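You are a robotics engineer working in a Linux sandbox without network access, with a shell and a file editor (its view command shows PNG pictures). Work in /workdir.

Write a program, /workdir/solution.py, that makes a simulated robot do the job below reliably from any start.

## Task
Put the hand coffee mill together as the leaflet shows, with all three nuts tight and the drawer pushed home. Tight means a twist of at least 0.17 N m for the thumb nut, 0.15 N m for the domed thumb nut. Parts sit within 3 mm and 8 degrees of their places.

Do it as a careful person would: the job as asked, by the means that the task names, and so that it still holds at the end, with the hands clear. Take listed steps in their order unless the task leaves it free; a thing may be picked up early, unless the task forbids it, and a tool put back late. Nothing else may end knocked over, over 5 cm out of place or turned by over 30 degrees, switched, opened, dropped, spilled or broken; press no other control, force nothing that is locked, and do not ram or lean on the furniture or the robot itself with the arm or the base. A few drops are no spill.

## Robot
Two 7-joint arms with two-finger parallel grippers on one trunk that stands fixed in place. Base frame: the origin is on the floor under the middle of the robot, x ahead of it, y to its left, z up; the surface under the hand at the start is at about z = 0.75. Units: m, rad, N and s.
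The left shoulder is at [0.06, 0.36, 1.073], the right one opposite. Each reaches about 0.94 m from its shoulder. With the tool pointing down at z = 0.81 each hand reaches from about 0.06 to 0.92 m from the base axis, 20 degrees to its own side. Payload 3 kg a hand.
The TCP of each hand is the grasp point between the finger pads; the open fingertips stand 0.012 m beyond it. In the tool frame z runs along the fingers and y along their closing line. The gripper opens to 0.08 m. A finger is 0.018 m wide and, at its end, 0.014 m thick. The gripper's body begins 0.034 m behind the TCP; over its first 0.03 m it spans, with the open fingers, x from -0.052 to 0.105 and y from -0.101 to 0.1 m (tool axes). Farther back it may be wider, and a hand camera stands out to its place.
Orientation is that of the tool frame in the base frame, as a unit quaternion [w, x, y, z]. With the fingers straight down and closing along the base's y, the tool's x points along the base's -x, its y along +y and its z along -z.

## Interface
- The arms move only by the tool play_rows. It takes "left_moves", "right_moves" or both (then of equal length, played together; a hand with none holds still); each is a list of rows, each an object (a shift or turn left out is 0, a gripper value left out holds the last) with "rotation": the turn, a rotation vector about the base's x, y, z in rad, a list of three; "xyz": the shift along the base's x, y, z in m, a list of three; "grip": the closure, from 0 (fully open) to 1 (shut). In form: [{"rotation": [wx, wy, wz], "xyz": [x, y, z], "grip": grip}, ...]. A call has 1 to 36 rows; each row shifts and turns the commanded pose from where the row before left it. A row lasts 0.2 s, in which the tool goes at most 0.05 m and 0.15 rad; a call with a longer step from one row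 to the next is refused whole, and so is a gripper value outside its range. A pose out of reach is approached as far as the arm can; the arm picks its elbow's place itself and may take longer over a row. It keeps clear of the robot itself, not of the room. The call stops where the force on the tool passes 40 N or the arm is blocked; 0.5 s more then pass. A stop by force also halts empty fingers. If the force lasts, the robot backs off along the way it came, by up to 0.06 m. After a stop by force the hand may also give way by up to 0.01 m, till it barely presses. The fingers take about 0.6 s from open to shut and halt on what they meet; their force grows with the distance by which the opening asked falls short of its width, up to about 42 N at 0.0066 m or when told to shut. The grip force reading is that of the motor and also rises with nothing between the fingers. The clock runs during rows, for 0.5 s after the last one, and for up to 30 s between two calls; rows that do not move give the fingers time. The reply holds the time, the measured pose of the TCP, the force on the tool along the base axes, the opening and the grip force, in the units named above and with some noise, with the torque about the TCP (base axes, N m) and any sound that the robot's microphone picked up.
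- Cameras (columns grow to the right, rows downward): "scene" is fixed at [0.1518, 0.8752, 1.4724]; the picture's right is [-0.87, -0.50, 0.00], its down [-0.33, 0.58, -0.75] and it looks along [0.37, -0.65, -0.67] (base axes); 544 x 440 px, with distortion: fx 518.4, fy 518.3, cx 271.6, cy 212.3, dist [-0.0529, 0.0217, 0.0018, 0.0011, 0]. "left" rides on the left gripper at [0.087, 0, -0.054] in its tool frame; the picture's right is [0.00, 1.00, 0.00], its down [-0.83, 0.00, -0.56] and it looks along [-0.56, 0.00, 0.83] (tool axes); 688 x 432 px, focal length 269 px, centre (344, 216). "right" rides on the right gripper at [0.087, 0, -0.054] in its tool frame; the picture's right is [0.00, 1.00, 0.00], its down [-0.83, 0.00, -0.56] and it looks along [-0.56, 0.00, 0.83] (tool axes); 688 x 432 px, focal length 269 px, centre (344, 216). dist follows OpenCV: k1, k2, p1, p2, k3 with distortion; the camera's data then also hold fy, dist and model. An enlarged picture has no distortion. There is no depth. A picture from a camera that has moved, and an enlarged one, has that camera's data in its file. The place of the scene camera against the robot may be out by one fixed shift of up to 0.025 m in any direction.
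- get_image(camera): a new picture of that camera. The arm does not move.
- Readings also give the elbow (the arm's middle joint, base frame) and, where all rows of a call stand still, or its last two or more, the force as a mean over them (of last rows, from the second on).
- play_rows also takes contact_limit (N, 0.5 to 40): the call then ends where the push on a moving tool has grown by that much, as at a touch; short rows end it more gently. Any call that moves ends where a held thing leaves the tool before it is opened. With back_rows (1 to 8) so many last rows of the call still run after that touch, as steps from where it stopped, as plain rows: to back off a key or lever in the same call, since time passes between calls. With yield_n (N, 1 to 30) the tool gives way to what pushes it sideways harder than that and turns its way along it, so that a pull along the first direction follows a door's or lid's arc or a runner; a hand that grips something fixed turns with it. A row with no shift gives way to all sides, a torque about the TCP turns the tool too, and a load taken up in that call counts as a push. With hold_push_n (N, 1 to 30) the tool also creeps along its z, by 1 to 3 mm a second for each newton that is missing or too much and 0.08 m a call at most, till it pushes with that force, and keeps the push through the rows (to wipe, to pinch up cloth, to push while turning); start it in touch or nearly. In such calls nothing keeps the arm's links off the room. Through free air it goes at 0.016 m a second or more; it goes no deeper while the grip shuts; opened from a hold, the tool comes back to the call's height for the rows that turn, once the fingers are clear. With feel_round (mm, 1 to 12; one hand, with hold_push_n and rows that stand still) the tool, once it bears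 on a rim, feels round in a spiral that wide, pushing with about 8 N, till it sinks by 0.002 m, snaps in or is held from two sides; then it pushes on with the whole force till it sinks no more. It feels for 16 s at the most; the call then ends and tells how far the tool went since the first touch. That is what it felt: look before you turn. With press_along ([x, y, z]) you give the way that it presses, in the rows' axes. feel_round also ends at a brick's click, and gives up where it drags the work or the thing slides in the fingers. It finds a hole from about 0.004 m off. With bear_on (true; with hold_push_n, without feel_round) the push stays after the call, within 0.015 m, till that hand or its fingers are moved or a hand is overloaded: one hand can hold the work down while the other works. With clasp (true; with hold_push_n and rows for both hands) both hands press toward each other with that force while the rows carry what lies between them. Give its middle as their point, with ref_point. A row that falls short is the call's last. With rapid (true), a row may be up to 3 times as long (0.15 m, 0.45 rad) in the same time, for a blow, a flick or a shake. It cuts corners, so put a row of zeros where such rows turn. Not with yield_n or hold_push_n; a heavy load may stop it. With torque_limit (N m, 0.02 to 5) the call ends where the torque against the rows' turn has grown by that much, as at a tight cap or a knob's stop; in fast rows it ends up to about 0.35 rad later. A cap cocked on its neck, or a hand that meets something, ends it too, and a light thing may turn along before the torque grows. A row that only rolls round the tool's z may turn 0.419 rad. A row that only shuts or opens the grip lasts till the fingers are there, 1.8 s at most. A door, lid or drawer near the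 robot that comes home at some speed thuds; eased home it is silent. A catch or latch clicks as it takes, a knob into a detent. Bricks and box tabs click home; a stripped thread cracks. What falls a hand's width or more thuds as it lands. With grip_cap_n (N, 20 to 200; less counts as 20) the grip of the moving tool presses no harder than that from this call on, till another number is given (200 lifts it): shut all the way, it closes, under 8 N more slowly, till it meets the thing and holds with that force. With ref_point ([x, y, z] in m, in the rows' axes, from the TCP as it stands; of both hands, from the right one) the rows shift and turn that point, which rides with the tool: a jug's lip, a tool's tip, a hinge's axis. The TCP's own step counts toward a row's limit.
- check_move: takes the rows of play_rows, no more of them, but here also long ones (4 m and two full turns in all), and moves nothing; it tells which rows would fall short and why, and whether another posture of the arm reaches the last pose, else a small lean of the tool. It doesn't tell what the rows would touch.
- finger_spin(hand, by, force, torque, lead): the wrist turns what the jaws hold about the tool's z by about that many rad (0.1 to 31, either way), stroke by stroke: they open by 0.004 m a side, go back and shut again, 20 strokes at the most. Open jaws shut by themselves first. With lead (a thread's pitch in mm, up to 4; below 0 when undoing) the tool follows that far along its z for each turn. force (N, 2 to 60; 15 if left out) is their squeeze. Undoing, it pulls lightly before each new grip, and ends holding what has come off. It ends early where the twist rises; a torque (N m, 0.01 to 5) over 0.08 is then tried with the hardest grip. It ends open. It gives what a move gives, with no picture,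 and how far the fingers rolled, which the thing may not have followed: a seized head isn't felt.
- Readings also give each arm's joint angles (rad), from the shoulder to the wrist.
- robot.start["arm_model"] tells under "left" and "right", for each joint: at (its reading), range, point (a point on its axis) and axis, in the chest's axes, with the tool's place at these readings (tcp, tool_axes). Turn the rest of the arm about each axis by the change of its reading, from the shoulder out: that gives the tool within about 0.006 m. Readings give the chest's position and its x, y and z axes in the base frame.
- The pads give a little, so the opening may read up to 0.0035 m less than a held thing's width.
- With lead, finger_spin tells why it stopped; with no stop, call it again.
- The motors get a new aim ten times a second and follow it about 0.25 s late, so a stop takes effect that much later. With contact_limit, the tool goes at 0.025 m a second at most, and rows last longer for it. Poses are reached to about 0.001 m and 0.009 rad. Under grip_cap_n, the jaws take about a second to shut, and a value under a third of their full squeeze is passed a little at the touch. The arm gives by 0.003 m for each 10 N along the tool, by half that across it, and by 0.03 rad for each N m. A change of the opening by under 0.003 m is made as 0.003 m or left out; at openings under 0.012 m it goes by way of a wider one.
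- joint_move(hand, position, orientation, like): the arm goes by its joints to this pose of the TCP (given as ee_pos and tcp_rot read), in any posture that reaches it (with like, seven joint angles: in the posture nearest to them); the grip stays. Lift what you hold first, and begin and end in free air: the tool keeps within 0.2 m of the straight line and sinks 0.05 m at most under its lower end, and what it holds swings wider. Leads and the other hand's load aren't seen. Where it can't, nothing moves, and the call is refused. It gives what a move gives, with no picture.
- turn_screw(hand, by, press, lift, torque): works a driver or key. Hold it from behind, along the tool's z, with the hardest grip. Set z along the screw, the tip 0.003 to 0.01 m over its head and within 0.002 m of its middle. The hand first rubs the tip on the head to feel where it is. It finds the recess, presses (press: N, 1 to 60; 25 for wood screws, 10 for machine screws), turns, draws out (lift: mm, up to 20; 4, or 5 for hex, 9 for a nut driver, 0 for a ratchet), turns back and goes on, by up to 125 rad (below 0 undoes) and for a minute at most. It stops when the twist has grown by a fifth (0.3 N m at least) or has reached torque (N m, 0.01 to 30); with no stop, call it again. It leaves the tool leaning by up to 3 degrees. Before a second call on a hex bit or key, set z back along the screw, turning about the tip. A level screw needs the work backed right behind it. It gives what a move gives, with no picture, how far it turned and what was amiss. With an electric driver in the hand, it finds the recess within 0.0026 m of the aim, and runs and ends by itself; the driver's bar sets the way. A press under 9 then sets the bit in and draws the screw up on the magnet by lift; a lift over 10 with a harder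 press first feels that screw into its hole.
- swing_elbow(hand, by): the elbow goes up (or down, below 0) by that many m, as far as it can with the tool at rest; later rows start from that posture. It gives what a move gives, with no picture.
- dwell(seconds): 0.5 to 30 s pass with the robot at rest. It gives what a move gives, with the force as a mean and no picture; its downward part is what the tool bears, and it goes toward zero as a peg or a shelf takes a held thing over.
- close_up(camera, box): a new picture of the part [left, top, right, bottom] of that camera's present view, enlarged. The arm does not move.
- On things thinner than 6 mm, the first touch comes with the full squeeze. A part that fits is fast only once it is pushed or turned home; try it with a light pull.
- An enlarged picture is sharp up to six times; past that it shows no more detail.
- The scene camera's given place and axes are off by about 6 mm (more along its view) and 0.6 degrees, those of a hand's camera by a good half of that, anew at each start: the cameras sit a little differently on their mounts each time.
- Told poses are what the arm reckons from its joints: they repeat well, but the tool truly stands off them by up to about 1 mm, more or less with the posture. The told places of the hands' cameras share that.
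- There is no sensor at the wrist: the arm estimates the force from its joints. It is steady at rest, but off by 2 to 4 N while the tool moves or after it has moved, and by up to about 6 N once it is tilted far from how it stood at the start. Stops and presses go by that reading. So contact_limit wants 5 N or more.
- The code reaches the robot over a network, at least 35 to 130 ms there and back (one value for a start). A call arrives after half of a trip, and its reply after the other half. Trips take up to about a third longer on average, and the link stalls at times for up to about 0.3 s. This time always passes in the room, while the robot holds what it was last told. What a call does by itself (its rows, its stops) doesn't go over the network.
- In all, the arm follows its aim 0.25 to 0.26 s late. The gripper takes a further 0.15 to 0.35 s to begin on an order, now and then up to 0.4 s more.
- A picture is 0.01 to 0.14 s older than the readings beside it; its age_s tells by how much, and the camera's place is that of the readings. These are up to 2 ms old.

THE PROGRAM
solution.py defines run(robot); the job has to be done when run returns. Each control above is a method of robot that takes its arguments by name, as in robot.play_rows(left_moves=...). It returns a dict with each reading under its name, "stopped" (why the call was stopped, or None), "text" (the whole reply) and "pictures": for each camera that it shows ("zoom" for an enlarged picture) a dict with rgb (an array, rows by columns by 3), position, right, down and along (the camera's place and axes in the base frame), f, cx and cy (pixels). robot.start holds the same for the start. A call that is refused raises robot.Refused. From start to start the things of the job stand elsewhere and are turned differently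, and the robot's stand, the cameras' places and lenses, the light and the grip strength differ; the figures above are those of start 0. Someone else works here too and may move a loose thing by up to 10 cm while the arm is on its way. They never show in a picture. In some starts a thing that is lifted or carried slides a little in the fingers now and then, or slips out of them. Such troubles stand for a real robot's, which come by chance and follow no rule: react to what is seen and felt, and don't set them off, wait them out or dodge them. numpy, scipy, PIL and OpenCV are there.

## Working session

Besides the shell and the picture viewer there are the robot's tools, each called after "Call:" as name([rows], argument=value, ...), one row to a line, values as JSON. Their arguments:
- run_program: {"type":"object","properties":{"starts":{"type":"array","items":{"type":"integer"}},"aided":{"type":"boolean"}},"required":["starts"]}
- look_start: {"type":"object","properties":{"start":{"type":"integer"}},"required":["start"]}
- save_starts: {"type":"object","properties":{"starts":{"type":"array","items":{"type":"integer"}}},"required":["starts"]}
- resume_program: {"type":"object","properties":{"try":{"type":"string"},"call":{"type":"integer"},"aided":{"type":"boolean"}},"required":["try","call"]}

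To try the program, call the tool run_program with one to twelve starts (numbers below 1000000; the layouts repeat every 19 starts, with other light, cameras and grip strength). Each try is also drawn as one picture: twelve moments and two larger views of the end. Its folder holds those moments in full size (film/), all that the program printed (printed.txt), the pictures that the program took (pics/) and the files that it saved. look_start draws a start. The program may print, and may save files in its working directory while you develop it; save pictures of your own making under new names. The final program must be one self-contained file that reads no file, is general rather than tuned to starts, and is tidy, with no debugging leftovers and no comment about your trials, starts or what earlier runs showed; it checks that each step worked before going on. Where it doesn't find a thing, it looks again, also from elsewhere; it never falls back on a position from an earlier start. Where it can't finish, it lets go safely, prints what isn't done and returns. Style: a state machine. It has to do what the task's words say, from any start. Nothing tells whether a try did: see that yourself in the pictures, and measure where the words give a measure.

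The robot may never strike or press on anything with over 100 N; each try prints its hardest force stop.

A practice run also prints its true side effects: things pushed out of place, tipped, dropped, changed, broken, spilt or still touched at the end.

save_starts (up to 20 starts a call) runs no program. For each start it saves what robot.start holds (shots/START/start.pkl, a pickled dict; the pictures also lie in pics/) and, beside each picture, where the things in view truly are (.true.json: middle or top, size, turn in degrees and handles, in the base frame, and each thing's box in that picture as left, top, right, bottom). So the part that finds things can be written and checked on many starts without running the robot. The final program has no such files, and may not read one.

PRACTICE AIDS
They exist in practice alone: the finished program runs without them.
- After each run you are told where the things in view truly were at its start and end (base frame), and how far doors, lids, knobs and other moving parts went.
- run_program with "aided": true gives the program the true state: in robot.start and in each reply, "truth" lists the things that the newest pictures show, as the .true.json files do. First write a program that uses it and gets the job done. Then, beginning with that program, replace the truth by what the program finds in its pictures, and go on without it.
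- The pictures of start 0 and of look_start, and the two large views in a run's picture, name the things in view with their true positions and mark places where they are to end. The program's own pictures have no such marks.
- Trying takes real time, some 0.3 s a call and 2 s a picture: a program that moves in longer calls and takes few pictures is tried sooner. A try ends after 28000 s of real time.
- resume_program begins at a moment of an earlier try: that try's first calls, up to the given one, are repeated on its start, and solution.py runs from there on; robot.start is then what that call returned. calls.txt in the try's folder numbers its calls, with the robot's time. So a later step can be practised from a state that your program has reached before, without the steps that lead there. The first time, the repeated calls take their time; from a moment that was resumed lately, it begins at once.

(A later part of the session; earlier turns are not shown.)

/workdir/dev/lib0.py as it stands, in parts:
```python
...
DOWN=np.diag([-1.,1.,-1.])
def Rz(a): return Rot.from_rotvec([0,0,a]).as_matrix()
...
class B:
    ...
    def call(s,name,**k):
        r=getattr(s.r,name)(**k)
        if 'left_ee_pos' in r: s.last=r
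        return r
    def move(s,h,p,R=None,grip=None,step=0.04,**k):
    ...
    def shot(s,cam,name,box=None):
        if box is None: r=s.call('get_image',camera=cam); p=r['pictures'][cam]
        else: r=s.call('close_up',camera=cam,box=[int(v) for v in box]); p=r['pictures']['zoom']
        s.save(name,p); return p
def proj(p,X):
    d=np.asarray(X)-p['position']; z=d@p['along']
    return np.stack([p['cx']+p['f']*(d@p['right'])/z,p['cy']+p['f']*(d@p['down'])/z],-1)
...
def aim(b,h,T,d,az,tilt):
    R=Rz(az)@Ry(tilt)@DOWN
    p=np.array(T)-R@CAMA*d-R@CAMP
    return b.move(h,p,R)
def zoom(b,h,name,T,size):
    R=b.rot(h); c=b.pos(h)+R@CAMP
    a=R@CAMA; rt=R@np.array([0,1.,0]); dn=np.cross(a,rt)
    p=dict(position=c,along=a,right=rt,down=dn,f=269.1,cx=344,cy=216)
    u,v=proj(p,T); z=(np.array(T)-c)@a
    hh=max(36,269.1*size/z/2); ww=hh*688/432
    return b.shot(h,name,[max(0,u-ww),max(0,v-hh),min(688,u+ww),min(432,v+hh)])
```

View /workdir/m1.png

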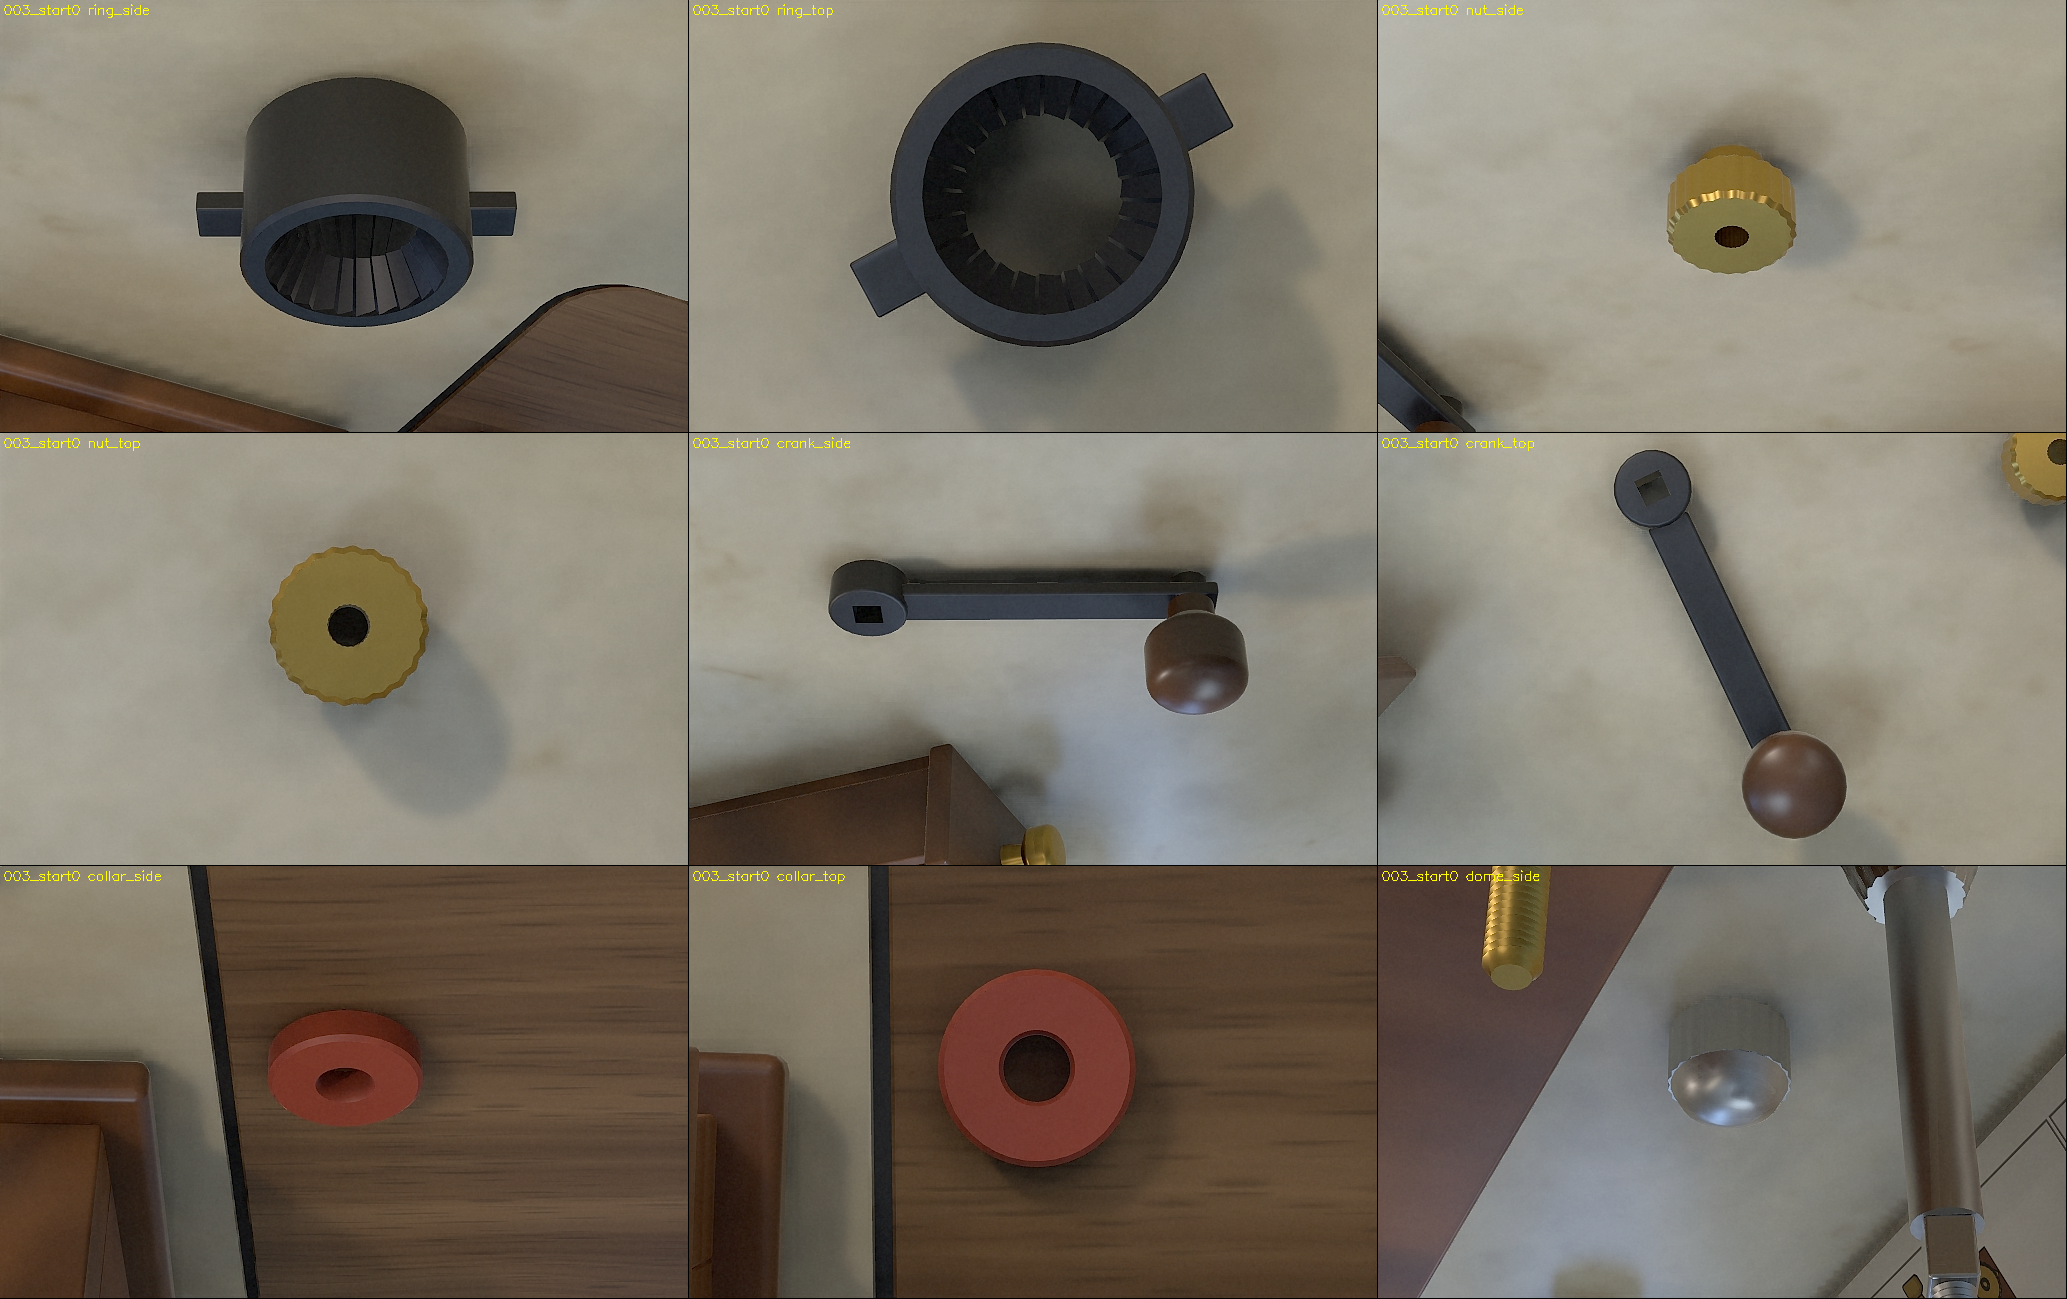

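View /workdir/m2.png

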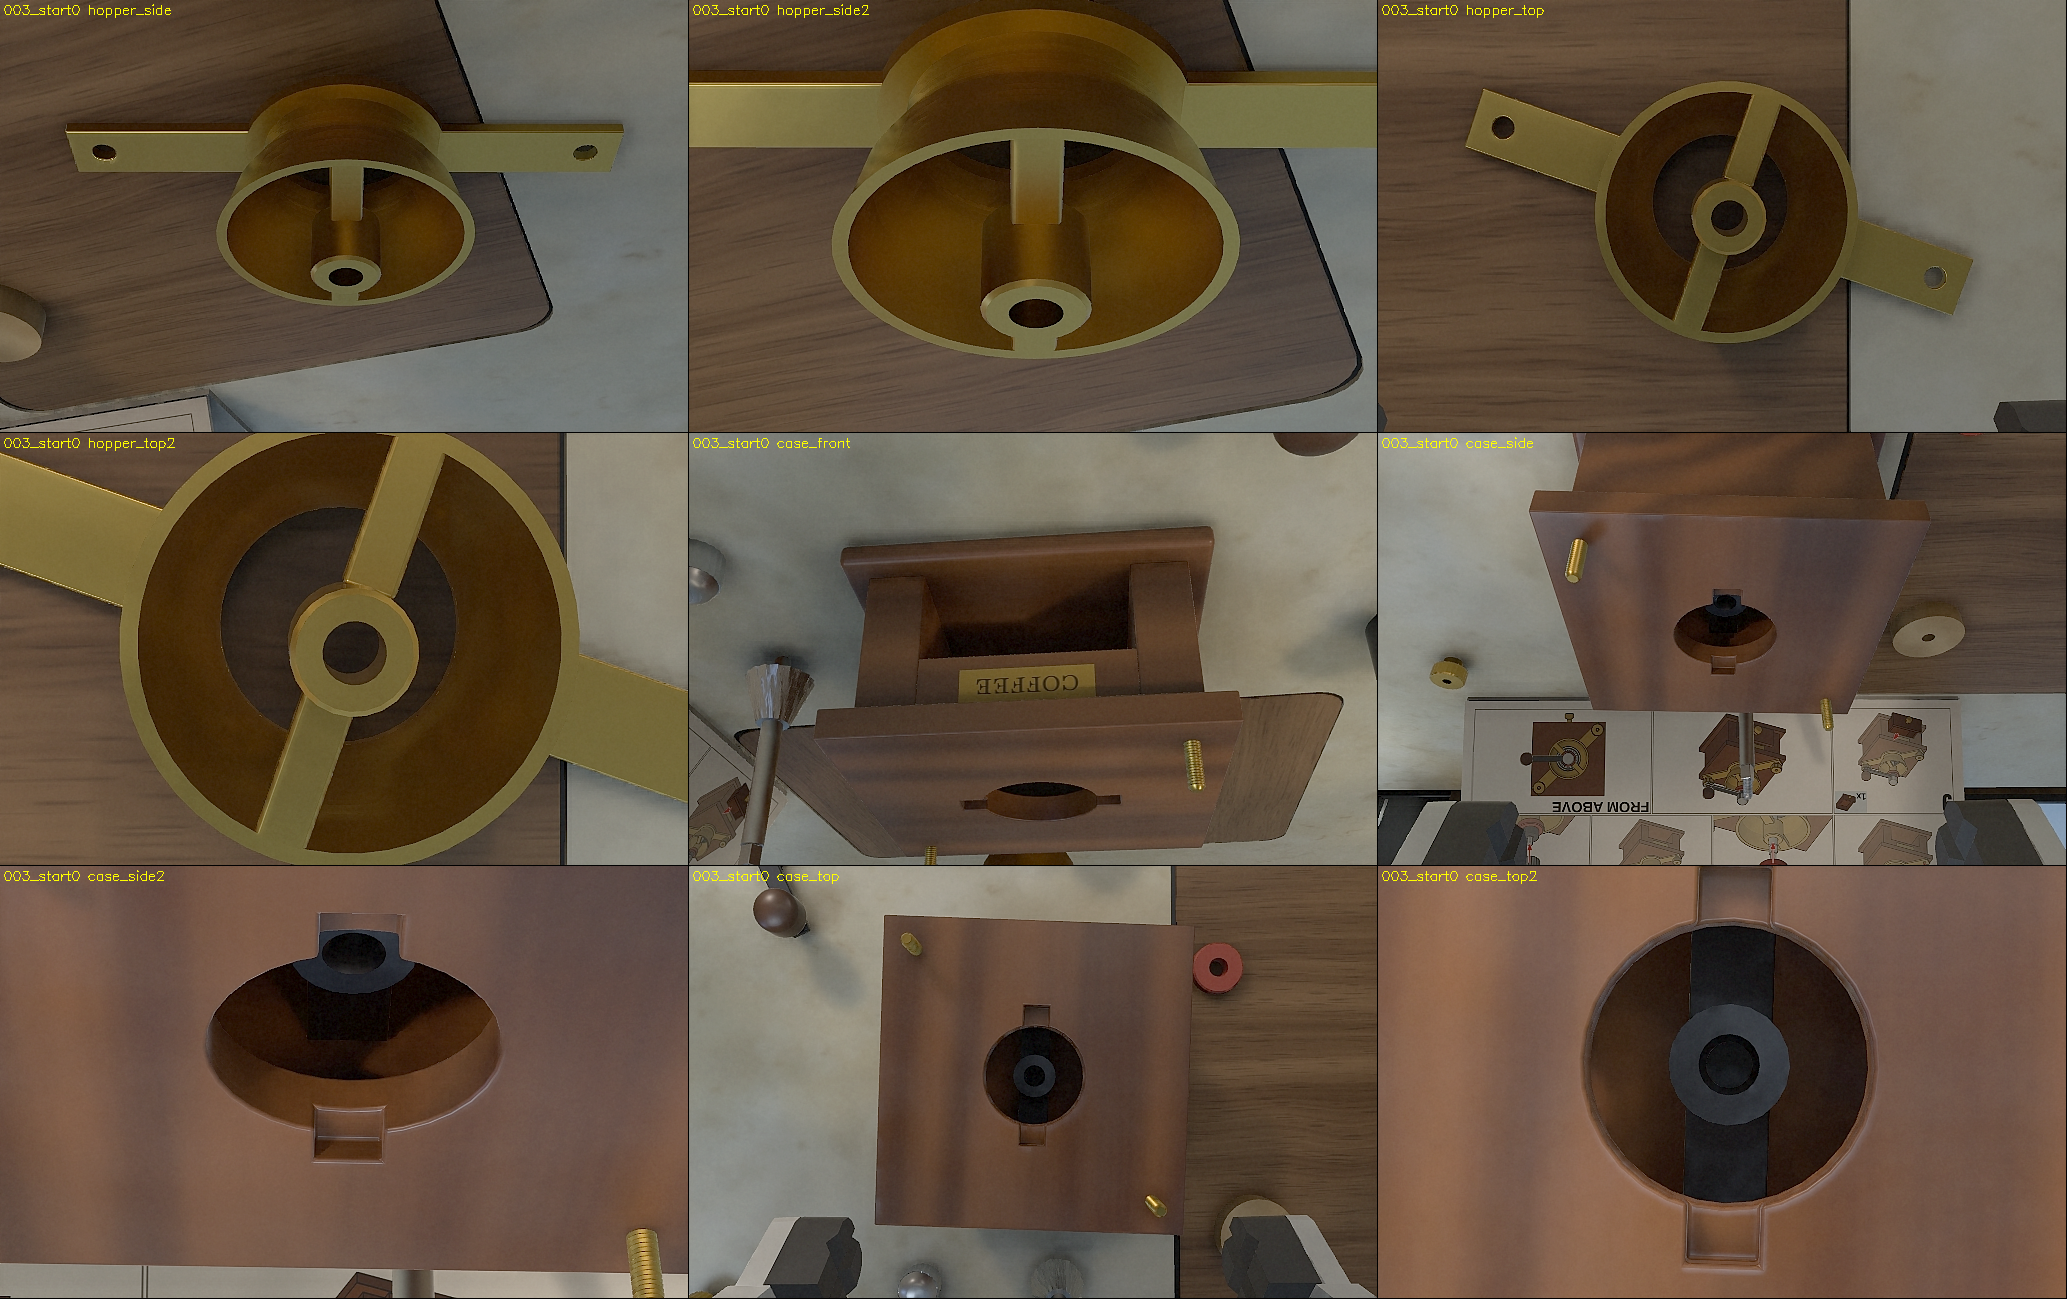

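View /workdir/m3.png

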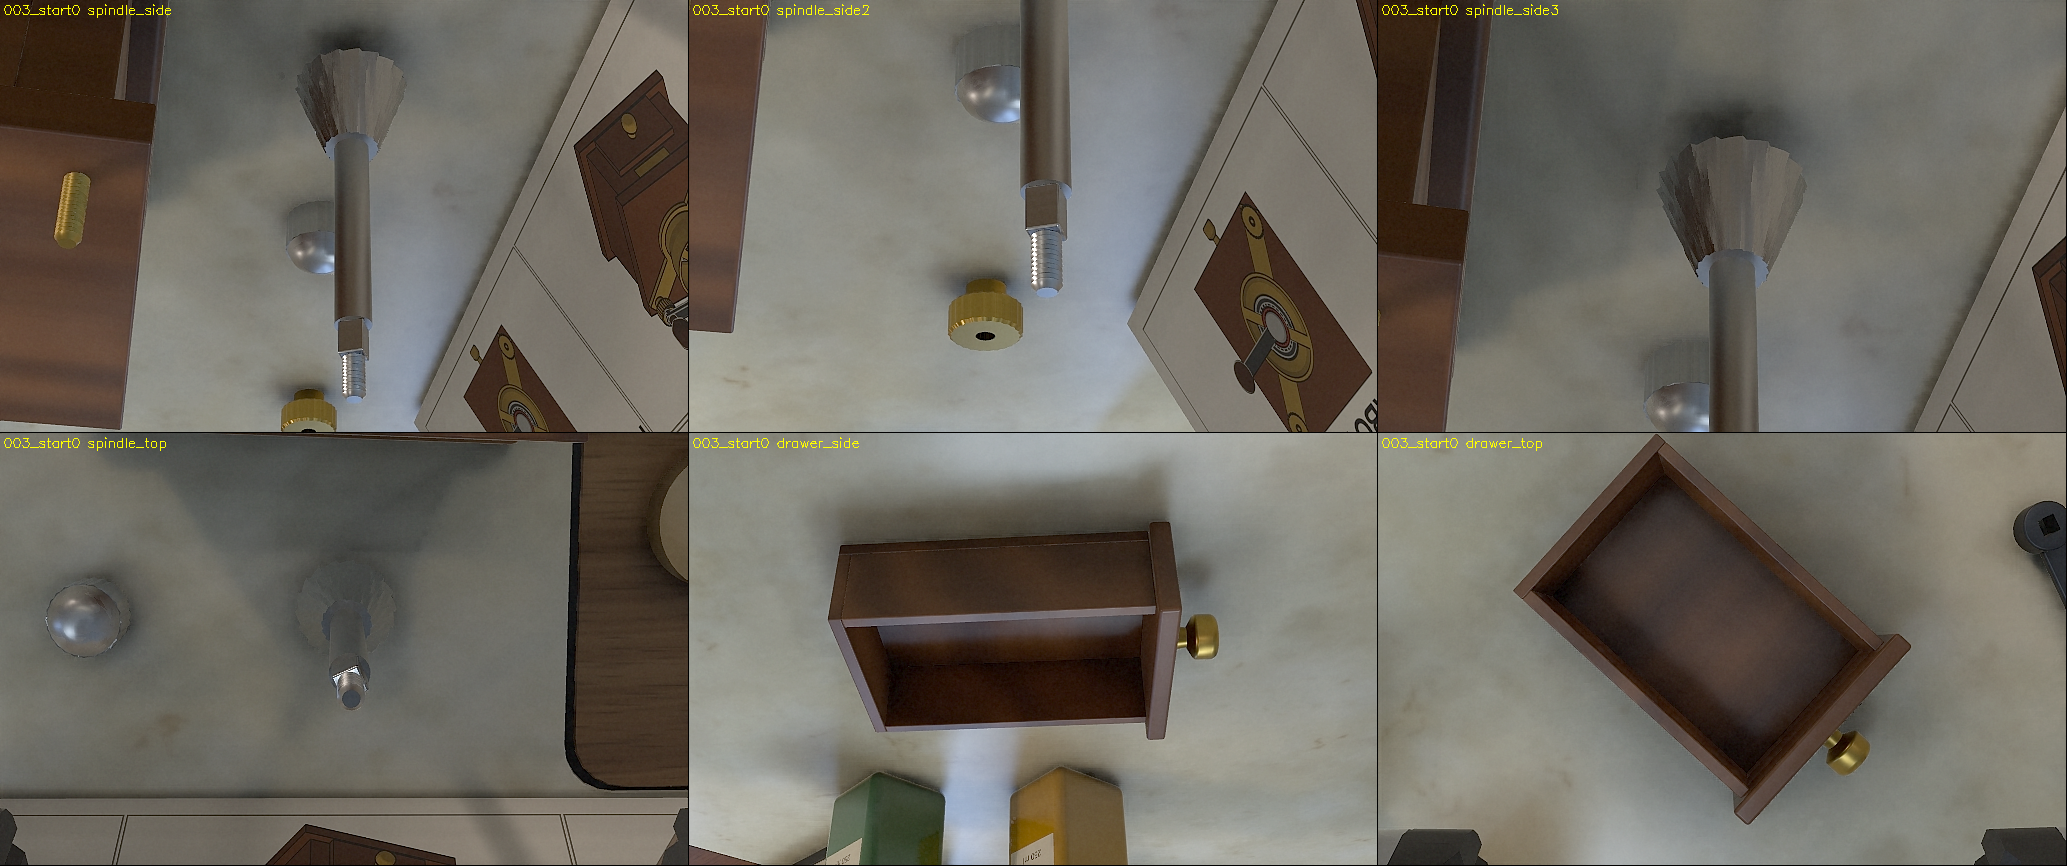

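```bash
cd /workdir; cat > dev/rect.py <<'EOF'
import pickle,numpy as np,cv2,sys
def load(n): return pickle.load(open(n+'.pkl','rb'))
def rect(p,O,U,V,ext,res):
    us=np.arange(ext[0],ext[1],res); vs=np.arange(ext[3],ext[2],-res)
    X=np.array(O)+us[None,:,None]*np.array(U)/1e3+vs[:,None,None]*np.array(V)/1e3
    d=X-p['position']; z=d@p['along']
    im=cv2.remap(p['rgb'][:,:,::-1],(p['cx']+p['f']*(d@p['right'])/z).astype('f'),(p['cy']+p['f']*(d@p['down'])/z).astype('f'),cv2.INTER_CUBIC)
    im=(255*(im/255.)**0.6).astype(np.uint8)
    for u in range(int(np.ceil(ext[0]/10))*10,int(ext[1]),10):
        x=int((u-ext[0])/res); o=im.copy(); cv2.line(o,(x,0),(x,9999),(255,255,0),1); im=cv2.addWeighted(im,.75,o,.25,0); cv2.putText(im,str(u),(x,10),0,0.35,(0,255,255))
    for v in range(int(np.ceil(ext[2]/10))*10,int(ext[3]),10):
        y=int((ext[3]-v)/res); o=im.copy(); cv2.line(o,(0,y),(9999,y),(255,255,0),1); im=cv2.addWeighted(im,.75,o,.25,0); cv2.putText(im,str(v),(0,y),0,0.35,(0,255,255))
    return im
def side(n,O,ext,res,U=None):
    p=load('runs/003_start0/'+n)
    if U is None:
        d=np.array(O)-p['position']; U=np.array([d[1],-d[0],0]); U/=np.linalg.norm(U)
    return rect(p,O,U,[0,0,1],ext,res)
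def pack(ims,W=2000):
    rows=[];cur=[];w=0
    for im in ims:
        if w+im.shape[1]>W: rows.append(cur);cur=[];w=0
        cur.append(im);w+=im.shape[1]
    rows.append(cur); out=[]
    for r in rows:
        h=max(i.shape[0] for i in r); c=np.zeros((h,W,3),np.uint8);x=0
        for i in r: c[:i.shape[0],x:x+i.shape[1]]=i;x+=i.shape[1]
        out.append(c)
    return np.vstack(out)
if __name__=='__main__':
    a=lambda d:[np.cos(np.radians(d)),np.sin(np.radians(d)),0]
    ims=[side('spindle_side',[.753,.283,.75],(-25,25,-15,125),.2),
    side('hopper_side',[.667,.592,.75],(-100,100,-25,75),.2,a(71)),
    side('ring_side',[.444,.287,.75],(-38,38,-20,50),.15,a(-62)),
    side('crank_side',[.488,.1,.75],(-60,60,-12,48),.15,a(25)),
    side('nut_side',[.44,.187,.75],(-18,18,-12,32),.1),
    side('dome_side',[.756,.195,.75],(-18,18,-12,32),.1),
    side('collar_side',[.552,.386,.75],(-20,20,-16,25),.1),
    ]
    cv2.imwrite('m1.png',pack(ims))
EOF
python3 dev/rect.py
```

```text
(no output)
```

View /workdir/m1.png

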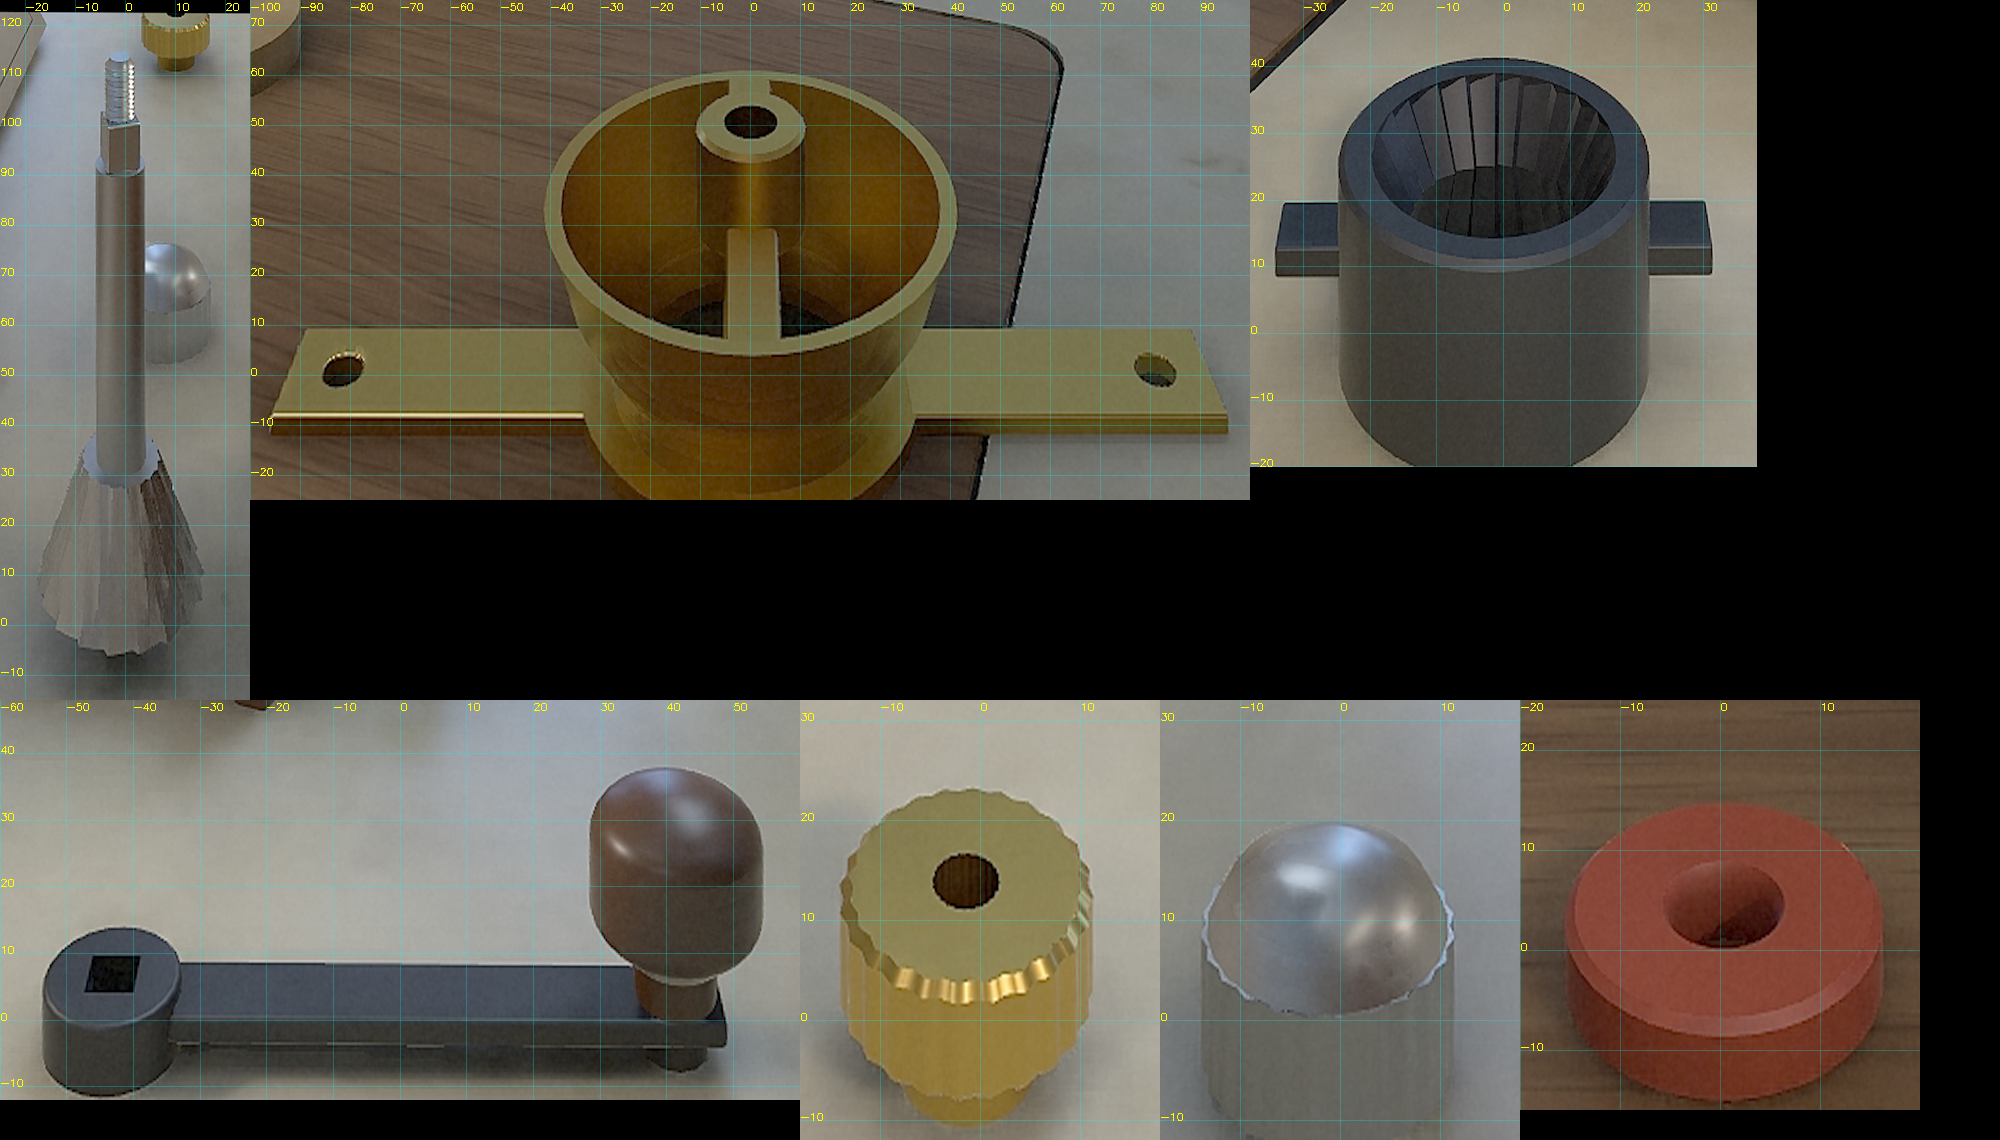

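```bash
cd /workdir; cat > dev/a_geom.py <<'EOF'
import math

import cv2
import numpy as np
from scipy.spatial.transform import Rotation

MM = 1e-3
X, Y, Z = np.eye(3)


# --------------------------------------------------------------------------- poses

def turn(vector):
    return Rotation.from_rotvec(vector).as_matrix()


def turn_between(start, end):
    """The rotation vector, in the outer axes, that takes one orientation to another."""
    return Rotation.from_matrix(end[:3, :3] @ start[:3, :3].T).as_rotvec()


def pose(position=(0, 0, 0), rotation=None, yaw=0.0):
    result = np.eye(4)
    result[:3, :3] = turn(Z * yaw) if rotation is None else rotation
    result[:3, 3] = position
    return result


def inverse(frame):
    return pose(-frame[:3, :3].T @ frame[:3, 3], frame[:3, :3].T)


def carry(frame, points):
    return np.asarray(points) @ frame[:3, :3].T + frame[:3, 3]


def nudged(frame, step):
    """The frame shifted by step[:3] and turned about its origin by step[3:], in the outer axes."""
    return pose(frame[:3, 3] + step[:3], turn(step[3:]) @ frame[:3, :3])


def shifted(frame, shift):
    return pose(frame[:3, 3] + shift, frame[:3, :3])


def yaw_of(frame):
    return math.atan2(frame[1, 0], frame[0, 0])


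def tilt_of(frame):
    return math.acos(np.clip(frame[2, 2], -1, 1))


def wrap(angle, period=2 * math.pi):
    return (angle + period / 2) % period - period / 2


def unit(vector):
    return vector / np.maximum(np.linalg.norm(vector, axis=-1, keepdims=True), 1e-12)


# --------------------------------------------------------------------------- shapes

class Shape:
    """A rigid thing made of turned and box-shaped solids, with the edges that a camera sees of it.

    Measures are given in mm and kept in m.
    """

    def __init__(self, spacing=1.0):
        self.spacing = spacing * MM
        self.points, self.tangents = np.zeros((0, 3)), np.zeros((0, 3))
        self.lathes, self.boxes = [], []

    def _add(self, points, tangents):
        self.points = np.vstack([self.points, points])
        self.tangents = np.vstack([self.tangents, np.broadcast_to(tangents, points.shape)])
        return self

    def _shares(self, length, least=2):
        count = max(least, int(length / self.spacing))
        return (np.arange(count) + 0.5) / count

    def _ring(self, radius, height):
        angle = 2 * math.pi * self._shares(2 * math.pi * radius, 12)
        out = np.stack([np.cos(angle), np.sin(angle), 0 * angle], 1)
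        return out * radius + Z * height, np.cross(Z, out)

    def line(self, *corners):
        for a, b in zip(np.array(corners[:-1]) * MM, np.array(corners[1:]) * MM):
            self._add(a + np.outer(self._shares(np.linalg.norm(b - a)), b - a), unit(b - a))
        return self

    def circle(self, radius, at):
        points, tangents = self._ring(radius * MM, 0)
        return self._add(points + np.array(at) * MM, tangents)

    def box(self, xs, ys, zs, edges=True):
        self.boxes.append(np.sort([xs, ys, zs]).T * MM)
        if edges:
            for z in zs:
                self.line(*[(xs[i], ys[j], z) for i, j in ((0, 0), (0, 1), (1, 1), (1, 0), (0, 0))])
            for x in xs:
                for y in ys:
                    self.line((x, y, zs[0]), (x, y, zs[1]))
        return self

    def lathe(self, profile, at=(0, 0, 0), rotation=None, soft=()):
        """A turned solid from its (radius, height) corners; the soft ones show only in outline."""
        frame = pose(np.array(at) * MM, rotation)
        profile = np.array(profile) * MM
        self.lathes.append((frame, profile, soft))
        for i, (radius, height) in enumerate(profile):
            closes = i == len(profile) - 1 and np.allclose(profile[0], profile[-1])
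            if radius > 0 and i not in soft and not closes:
                points, tangents = self._ring(radius, height)
                self._add(carry(frame, points), tangents @ frame[:3, :3].T)
        return self

    def _outlines(self, eye):
        """Where the sight lines from the eye graze the turned solids."""
        for frame, profile, soft in self.lathes:
            e = carry(inverse(frame), eye)
            far, bearing = max(math.hypot(e[0], e[1]), 1e-9), math.atan2(e[1], e[0])
            rise, flare = np.diff(profile[:, 1]), np.diff(profile[:, 0])
            for (r, z), dr, dz in zip(profile, flare, rise):
                cosine = (r + dr / dz * (e[2] - z)) / far if abs(dz) > 0.4 * MM else 2
                for angle in (bearing + s * math.acos(cosine) for s in (-1, 1) if abs(cosine) < 1):
                    out = np.array([math.cos(angle), math.sin(angle), 0])
                    along = out * dr + Z * dz
                    points = out * r + Z * z + np.outer(self._shares(math.hypot(dr, dz), 1), along)
                    yield carry(frame, points), np.tile(frame[:3, :3] @ unit(along), (len(points), 1))
            for i in soft:
                points, tangents = self._ring(*profile[i])
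                out, sight = np.cross(tangents, Z), e - points
                before, after = (((out * rise[k] - Z * flare[k]) * sight).sum(1) for k in (i - 1, i))
                grazed = before * after < 0
                yield carry(frame, points[grazed]), tangents[grazed] @ frame[:3, :3].T

    def hides(self, points, eye):
        """Which of the points this shape hides from the eye."""
        skin = 0.6 * MM
        ways = unit(eye - points)
        reach = np.linalg.norm(eye - points, axis=1)
        hidden = np.zeros(len(points), bool)
        with np.errstate(divide="ignore", invalid="ignore"):
            for low, high in self.boxes:
                a, b = (low + 0.05 * MM - points) / ways, (high - 0.05 * MM - points) / ways
                enter, leave = np.minimum(a, b).max(1), np.maximum(a, b).min(1)
                hidden |= (leave > np.maximum(enter, skin)) & (enter < reach)
            for frame, profile, _ in self.lathes:
                o, d = carry(inverse(frame), points), ways @ frame[:3, :3]
                oo, od, dd = ((u[:, :2] * v[:, :2]).sum(1) for u, v in ((o, o), (o, d), (d, d)))
                for (r0, z0), (r1, z1) in zip(profile[:-1], profile[1:]):
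                    if abs(z1 - z0) < 1e-6:
                        t = (z0 - o[:, 2]) / d[:, 2]
                        r = np.sqrt(oo + 2 * t * od + t * t * dd)
                        hidden |= (t > skin) & (t < reach) & ((r - r0) * (r - r1) < 0)
                        continue
                    slope = (r1 - r0) / (z1 - z0)
                    r, dr = r0 + slope * (o[:, 2] - z0), slope * d[:, 2]
                    a, b, c = dd - dr * dr, od - r * dr, oo - r * r
                    root = np.sqrt(b * b - a * c)
                    for t in ((-b - root) / a, (-b + root) / a):
                        z = o[:, 2] + t * d[:, 2]
                        hidden |= (t > skin) & (t < reach) & ((z - z0) * (z - z1) < 0)
        return hidden

    def edges(self, eye):
        """The edge points that are seen from the eye, with their directions."""
        found = [(self.points, self.tangents), *self._outlines(eye)]
        points, tangents = (np.vstack(column) for column in zip(*found))
        seen = ~self.hides(points, eye)
        return points[seen], tangents[seen]
EOF
cat > dev/b_fit.py <<'EOF'


# --------------------------------------------------------------------------- pictures and fitting

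class View:
    """A picture, the place of its camera, and the things known to stand in front of it."""

    def __init__(self, picture, mount=None):
        self.rgb = picture["rgb"]
        self.f = picture["f"]
        self.centre = np.array([picture["cx"], picture["cy"]]) - 0.5
        axes = np.array([picture["right"], picture["down"], picture["along"]]).T
        self.told = pose(picture["position"], Rotation.from_matrix(axes).as_matrix())
        self.camera = self.told if mount is None else self.told @ mount
        self.screens = []
        self._levels = {}

    def level(self, n):
        """The picture, its dark parts lifted, halved n times."""
        if n not in self._levels:
            image = np.sqrt(self.rgb.astype(np.float32) / 255)
            if n:
                image = cv2.resize(image, None, fx=0.5 ** n, fy=0.5 ** n, interpolation=cv2.INTER_AREA)
            self._levels[n] = cv2.GaussianBlur(image, (0, 0), 0.7)
        return self._levels[n]

    def pixels(self, seen):
        """Where points that are given in the camera's axes lie in the picture."""
        return self.centre + self.f * seen[..., :2] / np.maximum(seen[..., 2:], 1e-3)

    def project(self, points):
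        return self.pixels(carry(inverse(self.camera), points))

    def inside(self, pixels, margin=3):
        size = np.array(self.rgb.shape[1::-1])
        return ((pixels > margin) & (pixels < size - 1 - margin)).all(-1)

    def shows(self, points):
        """Which of these points lie in the picture and behind none of its screens."""
        shown = self.inside(self.project(points))
        for shape, frame in self.screens:
            back = inverse(frame)
            shown[shown] = ~shape.hides(carry(back, points[shown]), carry(back, self.camera[:3, 3]))
        return shown

    def sample(self, pixels, n=0):
        grid = ((pixels + 0.5) * 0.5 ** n - 0.5).astype(np.float32)
        flat = grid.reshape(len(grid), -1, 2)
        values = cv2.remap(self.level(n), flat, None, cv2.INTER_LINEAR, borderMode=cv2.BORDER_REPLICATE)
        return values.reshape(grid.shape[:-1] + (3,))


class Trace:
    """A shape's edge points in one view, and the picture's edges that run near each of them."""

    FAINT = 0.005

    def __init__(self, view, shape, relative, reach):
        self.view = view
        points, tangents = shape.edges(inverse(relative)[:3, 3])
        ways = view.pixels(carry(relative, points + tangents * 0.1 * MM)) - view.pixels(carry(relative, points))
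        size = view.f * MM / np.maximum(carry(relative, points)[:, 2], 1e-3)
        keep = view.shows(carry(view.camera @ relative, points)) & (np.linalg.norm(ways, axis=1) > 0.03 * size)
        self.points, self.size, ways = points[keep], size[keep] / MM, unit(ways[keep])
        self.share = keep.mean() if len(keep) else 0.0
        self.normals = ways[:, ::-1] * [1, -1]
        self.pixels = view.pixels(carry(relative, self.points))
        self.offsets, self.weights, self.grain = np.zeros((0, 1)), np.zeros((0, 1)), 1
        if len(self.points):
            self._search(ways, reach * np.median(self.size))

    def _search(self, ways, reach):
        n = int(np.clip(math.ceil(math.log2(max(reach, 1) / 12)), 0, 3))
        self.grain = 2 ** n
        span = int(reach / self.grain) + 4
        across = np.arange(-span, span + 1)[None, :, None, None] * self.normals[:, None, None]
        along = np.arange(-2, 3)[None, None, :, None] * ways[:, None, None]
        strip = self.view.sample(self.pixels[:, None, None] + (across + along) * self.grain, n).mean(2)
        slope = np.linalg.norm(strip[:, 2:] - strip[:, :-2], axis=2) / 2
        left, mid, right = slope[:, :-2], slope[:, 1:-1], slope[:, 2:]
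        peaks = np.where((mid > left) & (mid >= right), mid, 0)
        fine = 0.5 * (left - right) / np.minimum(left - 2 * mid + right, -1e-9)
        best = np.argsort(-peaks, axis=1)[:, :4]
        peaks = np.take_along_axis(peaks, best, 1)
        self.offsets = (best - span + 2 + np.take_along_axis(np.clip(fine, -1, 1), best, 1)) * self.grain
        self.weights = peaks ** 2 / (peaks ** 2 + (2 * self.FAINT) ** 2) * (peaks > self.FAINT * 0.6)

    def moved(self, relative):
        return ((self.view.pixels(carry(relative, self.points)) - self.pixels) * self.normals).sum(1)

    def likeness(self, moved, width):
        """For each point and each edge near it, how well they agree; and the width used, in pixels."""
        width = np.hypot(width * self.size, 0.6 * self.grain)[:, None]
        return self.weights * np.exp(-0.5 * ((self.offsets - moved[:, None]) / width) ** 2), width[:, 0]


def adjust(place, start, leeway, reach):
    """Finds the numbers that lay shapes best onto the edges in their views.

    place(numbers) lists (view, shape, the shape's pose in the camera's axes); leeway tells how far each
    number is expected to stray from its start. Returns the numbers and the share of edges that were met.
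    """
    start, leeway = np.array(start, float), np.array(leeway, float)
    free = np.flatnonzero(leeway)
    numbers, fine = start.copy(), 0.12 * MM
    stages = [reach * 0.4 ** k for k in range(8) if reach * 0.4 ** k > 1.1 * MM] + [0.8 * MM, 0.5 * MM]
    for stage in stages:
        traces = [Trace(view, shape, relative, stage) for view, shape, relative in place(numbers)]
        slopes = []
        for i in free:
            tried = place(numbers + 1e-5 * (np.arange(len(numbers)) == i))
            slopes.append(np.concatenate([t.moved(r) for t, (_, _, r) in zip(traces, tried)]) / 1e-5)
        slopes = np.array(slopes).reshape(len(free), -1).T
        ends = np.cumsum([len(t.points) for t in traces])[:-1]
        step, pull = np.zeros(len(free)), 20 / leeway[free] ** 2
        for width in np.geomspace(0.5 * stage, max(0.2 * stage, fine), 6):
            aims, trust = [], []
            for trace, moved in zip(traces, np.split(slopes @ step, ends)):
                likeness, pixels = trace.likeness(moved, width)
                total = likeness.sum(1)
                aims.append((likeness * trace.offsets).sum(1) / np.maximum(total, 1e-9))
                trust.append(total / (total + 0.15) / pixels ** 2)
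            aims, trust = np.concatenate(aims), np.concatenate(trust)
            step = np.linalg.solve(slopes.T @ (slopes * trust[:, None]) + np.diag(pull),
                                   slopes.T @ (trust * aims) - pull * (numbers - start)[free])
        numbers[free] += step
    return numbers, support(place(numbers))


def support(placed, width=0.2 * MM):
    traces = [Trace(view, shape, relative, 3 * width) for view, shape, relative in placed]
    met = np.concatenate([t.likeness(np.zeros(len(t.points)), width)[0].max(1) for t in traces])
    return met.sum() / max(len(met), 20)


def locate(shape, views, guess, leeway, reach):
    """The pose of a shape near a guess, and the share of its edges that the views show there."""
    def place(step):
        return [(view, shape, inverse(view.camera) @ nudged(guess, step)) for view in views]

    step, met = adjust(place, np.zeros(6), leeway, reach)
    return nudged(guess, step), met
EOF
cat dev/lib0.py > solution.py; cat >> solution.py <<'EOF'
def run(robot):
    b=B(robot); h='left'
    b.move('right',[0.45,-0.4,1.13])
    log={}
    def keep(n): log[n]={k:v for k,v in b.last.items() if k not in('pictures','text')}; print(n,b.last['left_joint angles'])
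    T=[0.622,0.269,0.837]
    b.move(h,[0.60,0.269,0.95],DOWN)
    for i,az in enumerate([0,-1.4,1.4,2.8]):
        b.move(h,[0.622,0.269,0.95],Rz(az)@DOWN)
        b.shot(h,'cal%d_w'%i); zoom(b,h,'cal%d'%i,T,0.19); keep('cal%d'%i)
    b.move(h,[0.622,0.269,0.95],Rz(1.4)@DOWN)
    b.move(h,[0.622,0.269,0.97],DOWN)
    aim(b,h,T,0.2,0,0.4); zoom(b,h,'cal4',T,0.19); keep('cal4')
    for k,s in enumerate([-1,1]): zoom(b,h,'stud%d'%k,[0.622+s*0.058,0.269+s*0.058,0.845],0.03)
    aim(b,h,T,0.25,0,-0.3); zoom(b,h,'cal5',T,0.19); keep('cal5')
    for k,s in enumerate([-1,1]): zoom(b,h,'stud%d'%(k+2),[0.622+s*0.058,0.269+s*0.058,0.845],0.03)
    b.move(h,[0.45,0.6,0.95],DOWN)
    for g in [0,0.4,0.7,1.0]:
        b.call('play_rows',left_moves=[{'grip':g}]); print(b.last['text'])
        b.shot(h,'fing%d_w'%(g*10))
        b.shot(h,'fing%d'%(g*10),[190,240,498,432]); keep('fing%d'%(g*10))
    b.call('play_rows',left_moves=[{'grip':0.5}])
    # look at the left hand with the right one
    b.move(h,[0.5,0.1,1.05],DOWN)
    for i,az in enumerate([1.57,0.6]):
        aim(b,'right',[0.5,0.1,1.07],0.33,az,-0.9); zoom(b,'right','hand%d'%i,[0.5,0.1,1.09],0.2); zoom(b,'right','tips%d'%i,[0.5,0.1,1.055],0.05); keep('hand%d'%i)
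        b.move(h,[0.5,0.1,1.05],Rz(-0.97)@DOWN)
    pickle.dump(log,open('log.pk','wb'))
EOF
```

```text
(no output)
```

Call:
run_program(starts=[0])

```text
start 0: the program ran to its end; ended at 52 s after 47 calls; force stops 0; side effects: none; picture: runs/004_start0/film.png
truly, at the start (base frame, m): mill case middle [0.622, 0.269, 0.802], turned -2.0 degrees; burr spindle middle [0.753, 0.283, 0.808], turned -66.0 degrees; ring burr middle [0.444, 0.287, 0.765], turned -62.0 degrees; hopper middle [0.667, 0.592, 0.777], turned 71.0 degrees; thrust collar middle [0.552, 0.386, 0.754], turned -53.0 degrees; crank middle [0.488, 0.1, 0.769], turned 25.0 degrees; grounds drawer middle [0.495, -0.053, 0.771], turned 137.0 degrees; thumb nut middle [0.44, 0.187, 0.759], turned -108.0 degrees; thumb nut middle [0.771, 0.056, 0.759], turned 58.0 degrees; domed thumb nut middle [0.756, 0.195, 0.76], turned 28.0 degrees; vanilla syrup middle [0.628, -0.165, 0.816], turned -84.0 degrees; mint syrup middle [0.558, -0.24, 0.816], turned -87.0 degrees; cherry syrup middle [0.718, -0.245, 0.816], turned -98.0 degrees
truly, at the end (base frame, m): mill case middle [0.622, 0.269, 0.802], turned -2.0 degrees; burr spindle middle [0.753, 0.283, 0.808], turned -66.0 degrees; ring burr middle [0.444, 0.287, 0.765], turned -62.0 degrees; hopper middle [0.667, 0.592, 0.777], turned 71.0 degrees; thrust collar middle [0.552, 0.386, 0.754], turned -53.0 degrees; crank middle [0.488, 0.1, 0.769], turned 25.0 degrees; grounds drawer middle [0.495, -0.053, 0.771], turned 137.0 degrees; thumb nut middle [0.44, 0.187, 0.759], turned -108.0 degrees; thumb nut middle [0.771, 0.056, 0.759], turned 58.0 degrees; domed thumb nut middle [0.756, 0.195, 0.76], turned 28.0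 degrees; vanilla syrup middle [0.628, -0.165, 0.816], turned -84.0 degrees; mint syrup middle [0.558, -0.24, 0.816], turned -87.0 degrees
9]
right_ee_pos: [0.4495, -0.4003, 1.13]
right_tcp_rot: [0.0, 0.0, 1.0, 0.0]
right_ft_force: [0.4, 0.7, -0.4]
right_mean force: [0.3, 0.66, -0.45]
right_wrist_torque: [-0.05, -0.15, 0.2]
right_opening: 0.0801
right_finger_force: 0.1
right_joint angles: [0.218, -0.543, -0.276, 2.431, -0.148, 1.241, 0.03]
right_elbow: [-0.0279, -0.4031, 1.3849]
left joints allow a turn about the tool's z of: [2.967, -3.491]
chest position: [0.0, 0.0001, 1.073]
chest axes: [[1.0, 0.0, 0.0], [0.0, 1.0, 0.0], [0.0, 0.0, 1.0]]
fing4 [1.042, 1.087, -1.693, 2.405, 1.145, 1.299, -1.337]
t: 35.3
left_ee_pos: [0.4508, 0.5999, 0.9501]
left_tcp_rot: [-0.003, 0.003, 1.0, 0.0]
left_ft_force: [0.2, -0.6, 1.7]
left_mean force: [0.16, -0.5, 1.7]
left_wrist_torque: [0.27, -0.09, 0.16]
left_opening: 0.024
left_finger_force: 0.2
left_joint angles: [1.042, 1.087, -1.693, 2.405, 1.145, 1.299, -1.337]
left_elbow: [0.2701, 0.1639, 1.229]
right_ee_pos: [0.4495, -0.4003, 1.13]
right_tcp_rot: [0.0, 0.0, 1.0, 0.0]
right_ft_force: [0.2, 0.6, -0.3]
right_mean force: [0.3, 0.63, -0.41]
right_wrist_torque: [-0.05, -0.17, 0.19]
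right_opening: 0.0801
right_finger_force: 0.1
right_joint angles: [0.218, -0.543, -0.276, 2.431, -0.148, 1.241, 0.03]
right_elbow: [-0.0279, -0.4031, 1.3849]
left joints allow a turn about the tool's z of: [2.967, -3.491]
chest position: [0.0, 0.0001, 1.073]
chest axes: [[1.0, 0.0, 0.0], [0.0, 1.0, 0.0], [0.0, 0.0, 1.0]]
fing7 [1.042, 1.087, -1.693, 2.405, 1.145, 1.299, -1.337]
t: 36.8
left_ee_pos: [0.4508, 0.5999, 0.9501]
left_tcp_rot: [-0.003, 0.003, 1.0, 0.0]
left_ft_force: [0.2, -0.5, 1.7]
left_mean force: [0.17, -0.48, 1.71]
left_wrist_torque: [0.27, -0.08, 0.16]
left_opening: 0.0
left_finger_force: 32.9
left_joint angles: [1.042, 1.087, -1.693, 2.405, 1.145, 1.299, -1.337]
left_elbow: [0.2701, 0.1639, 1.229]
right_ee_pos: [0.4495, -0.4003, 1.13]
right_tcp_rot: [0.0, 0.0, 1.0, 0.0]
right_ft_force: [0.4, 0.6, -0.5]
right_mean force: [0.3, 0.63, -0.41]
right_wrist_torque: [-0.06, -0.15, 0.19]
right_opening: 0.0801
right_finger_force: 0.0
right_joint angles: [0.218, -0.543, -0.276, 2.431, -0.148, 1.241, 0.03]
right_elbow: [-0.0279, -0.4031, 1.3849]
left joints allow a turn about the tool's z of: [2.967, -3.491]
chest position: [0.0, 0.0001, 1.073]
chest axes: [[1.0, 0.0, 0.0], [0.0, 1.0, 0.0], [0.0, 0.0, 1.0]]
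fing10 [1.042, 1.087, -1.693, 2.405, 1.145, 1.299, -1.337]
hand0 [1.923, 1.316, -1.888, 2.122, 1.185, 1.693, -0.257]
hand1 [1.963, 1.185, -1.852, 2.128, 1.1, 1.593, -1.194]
```

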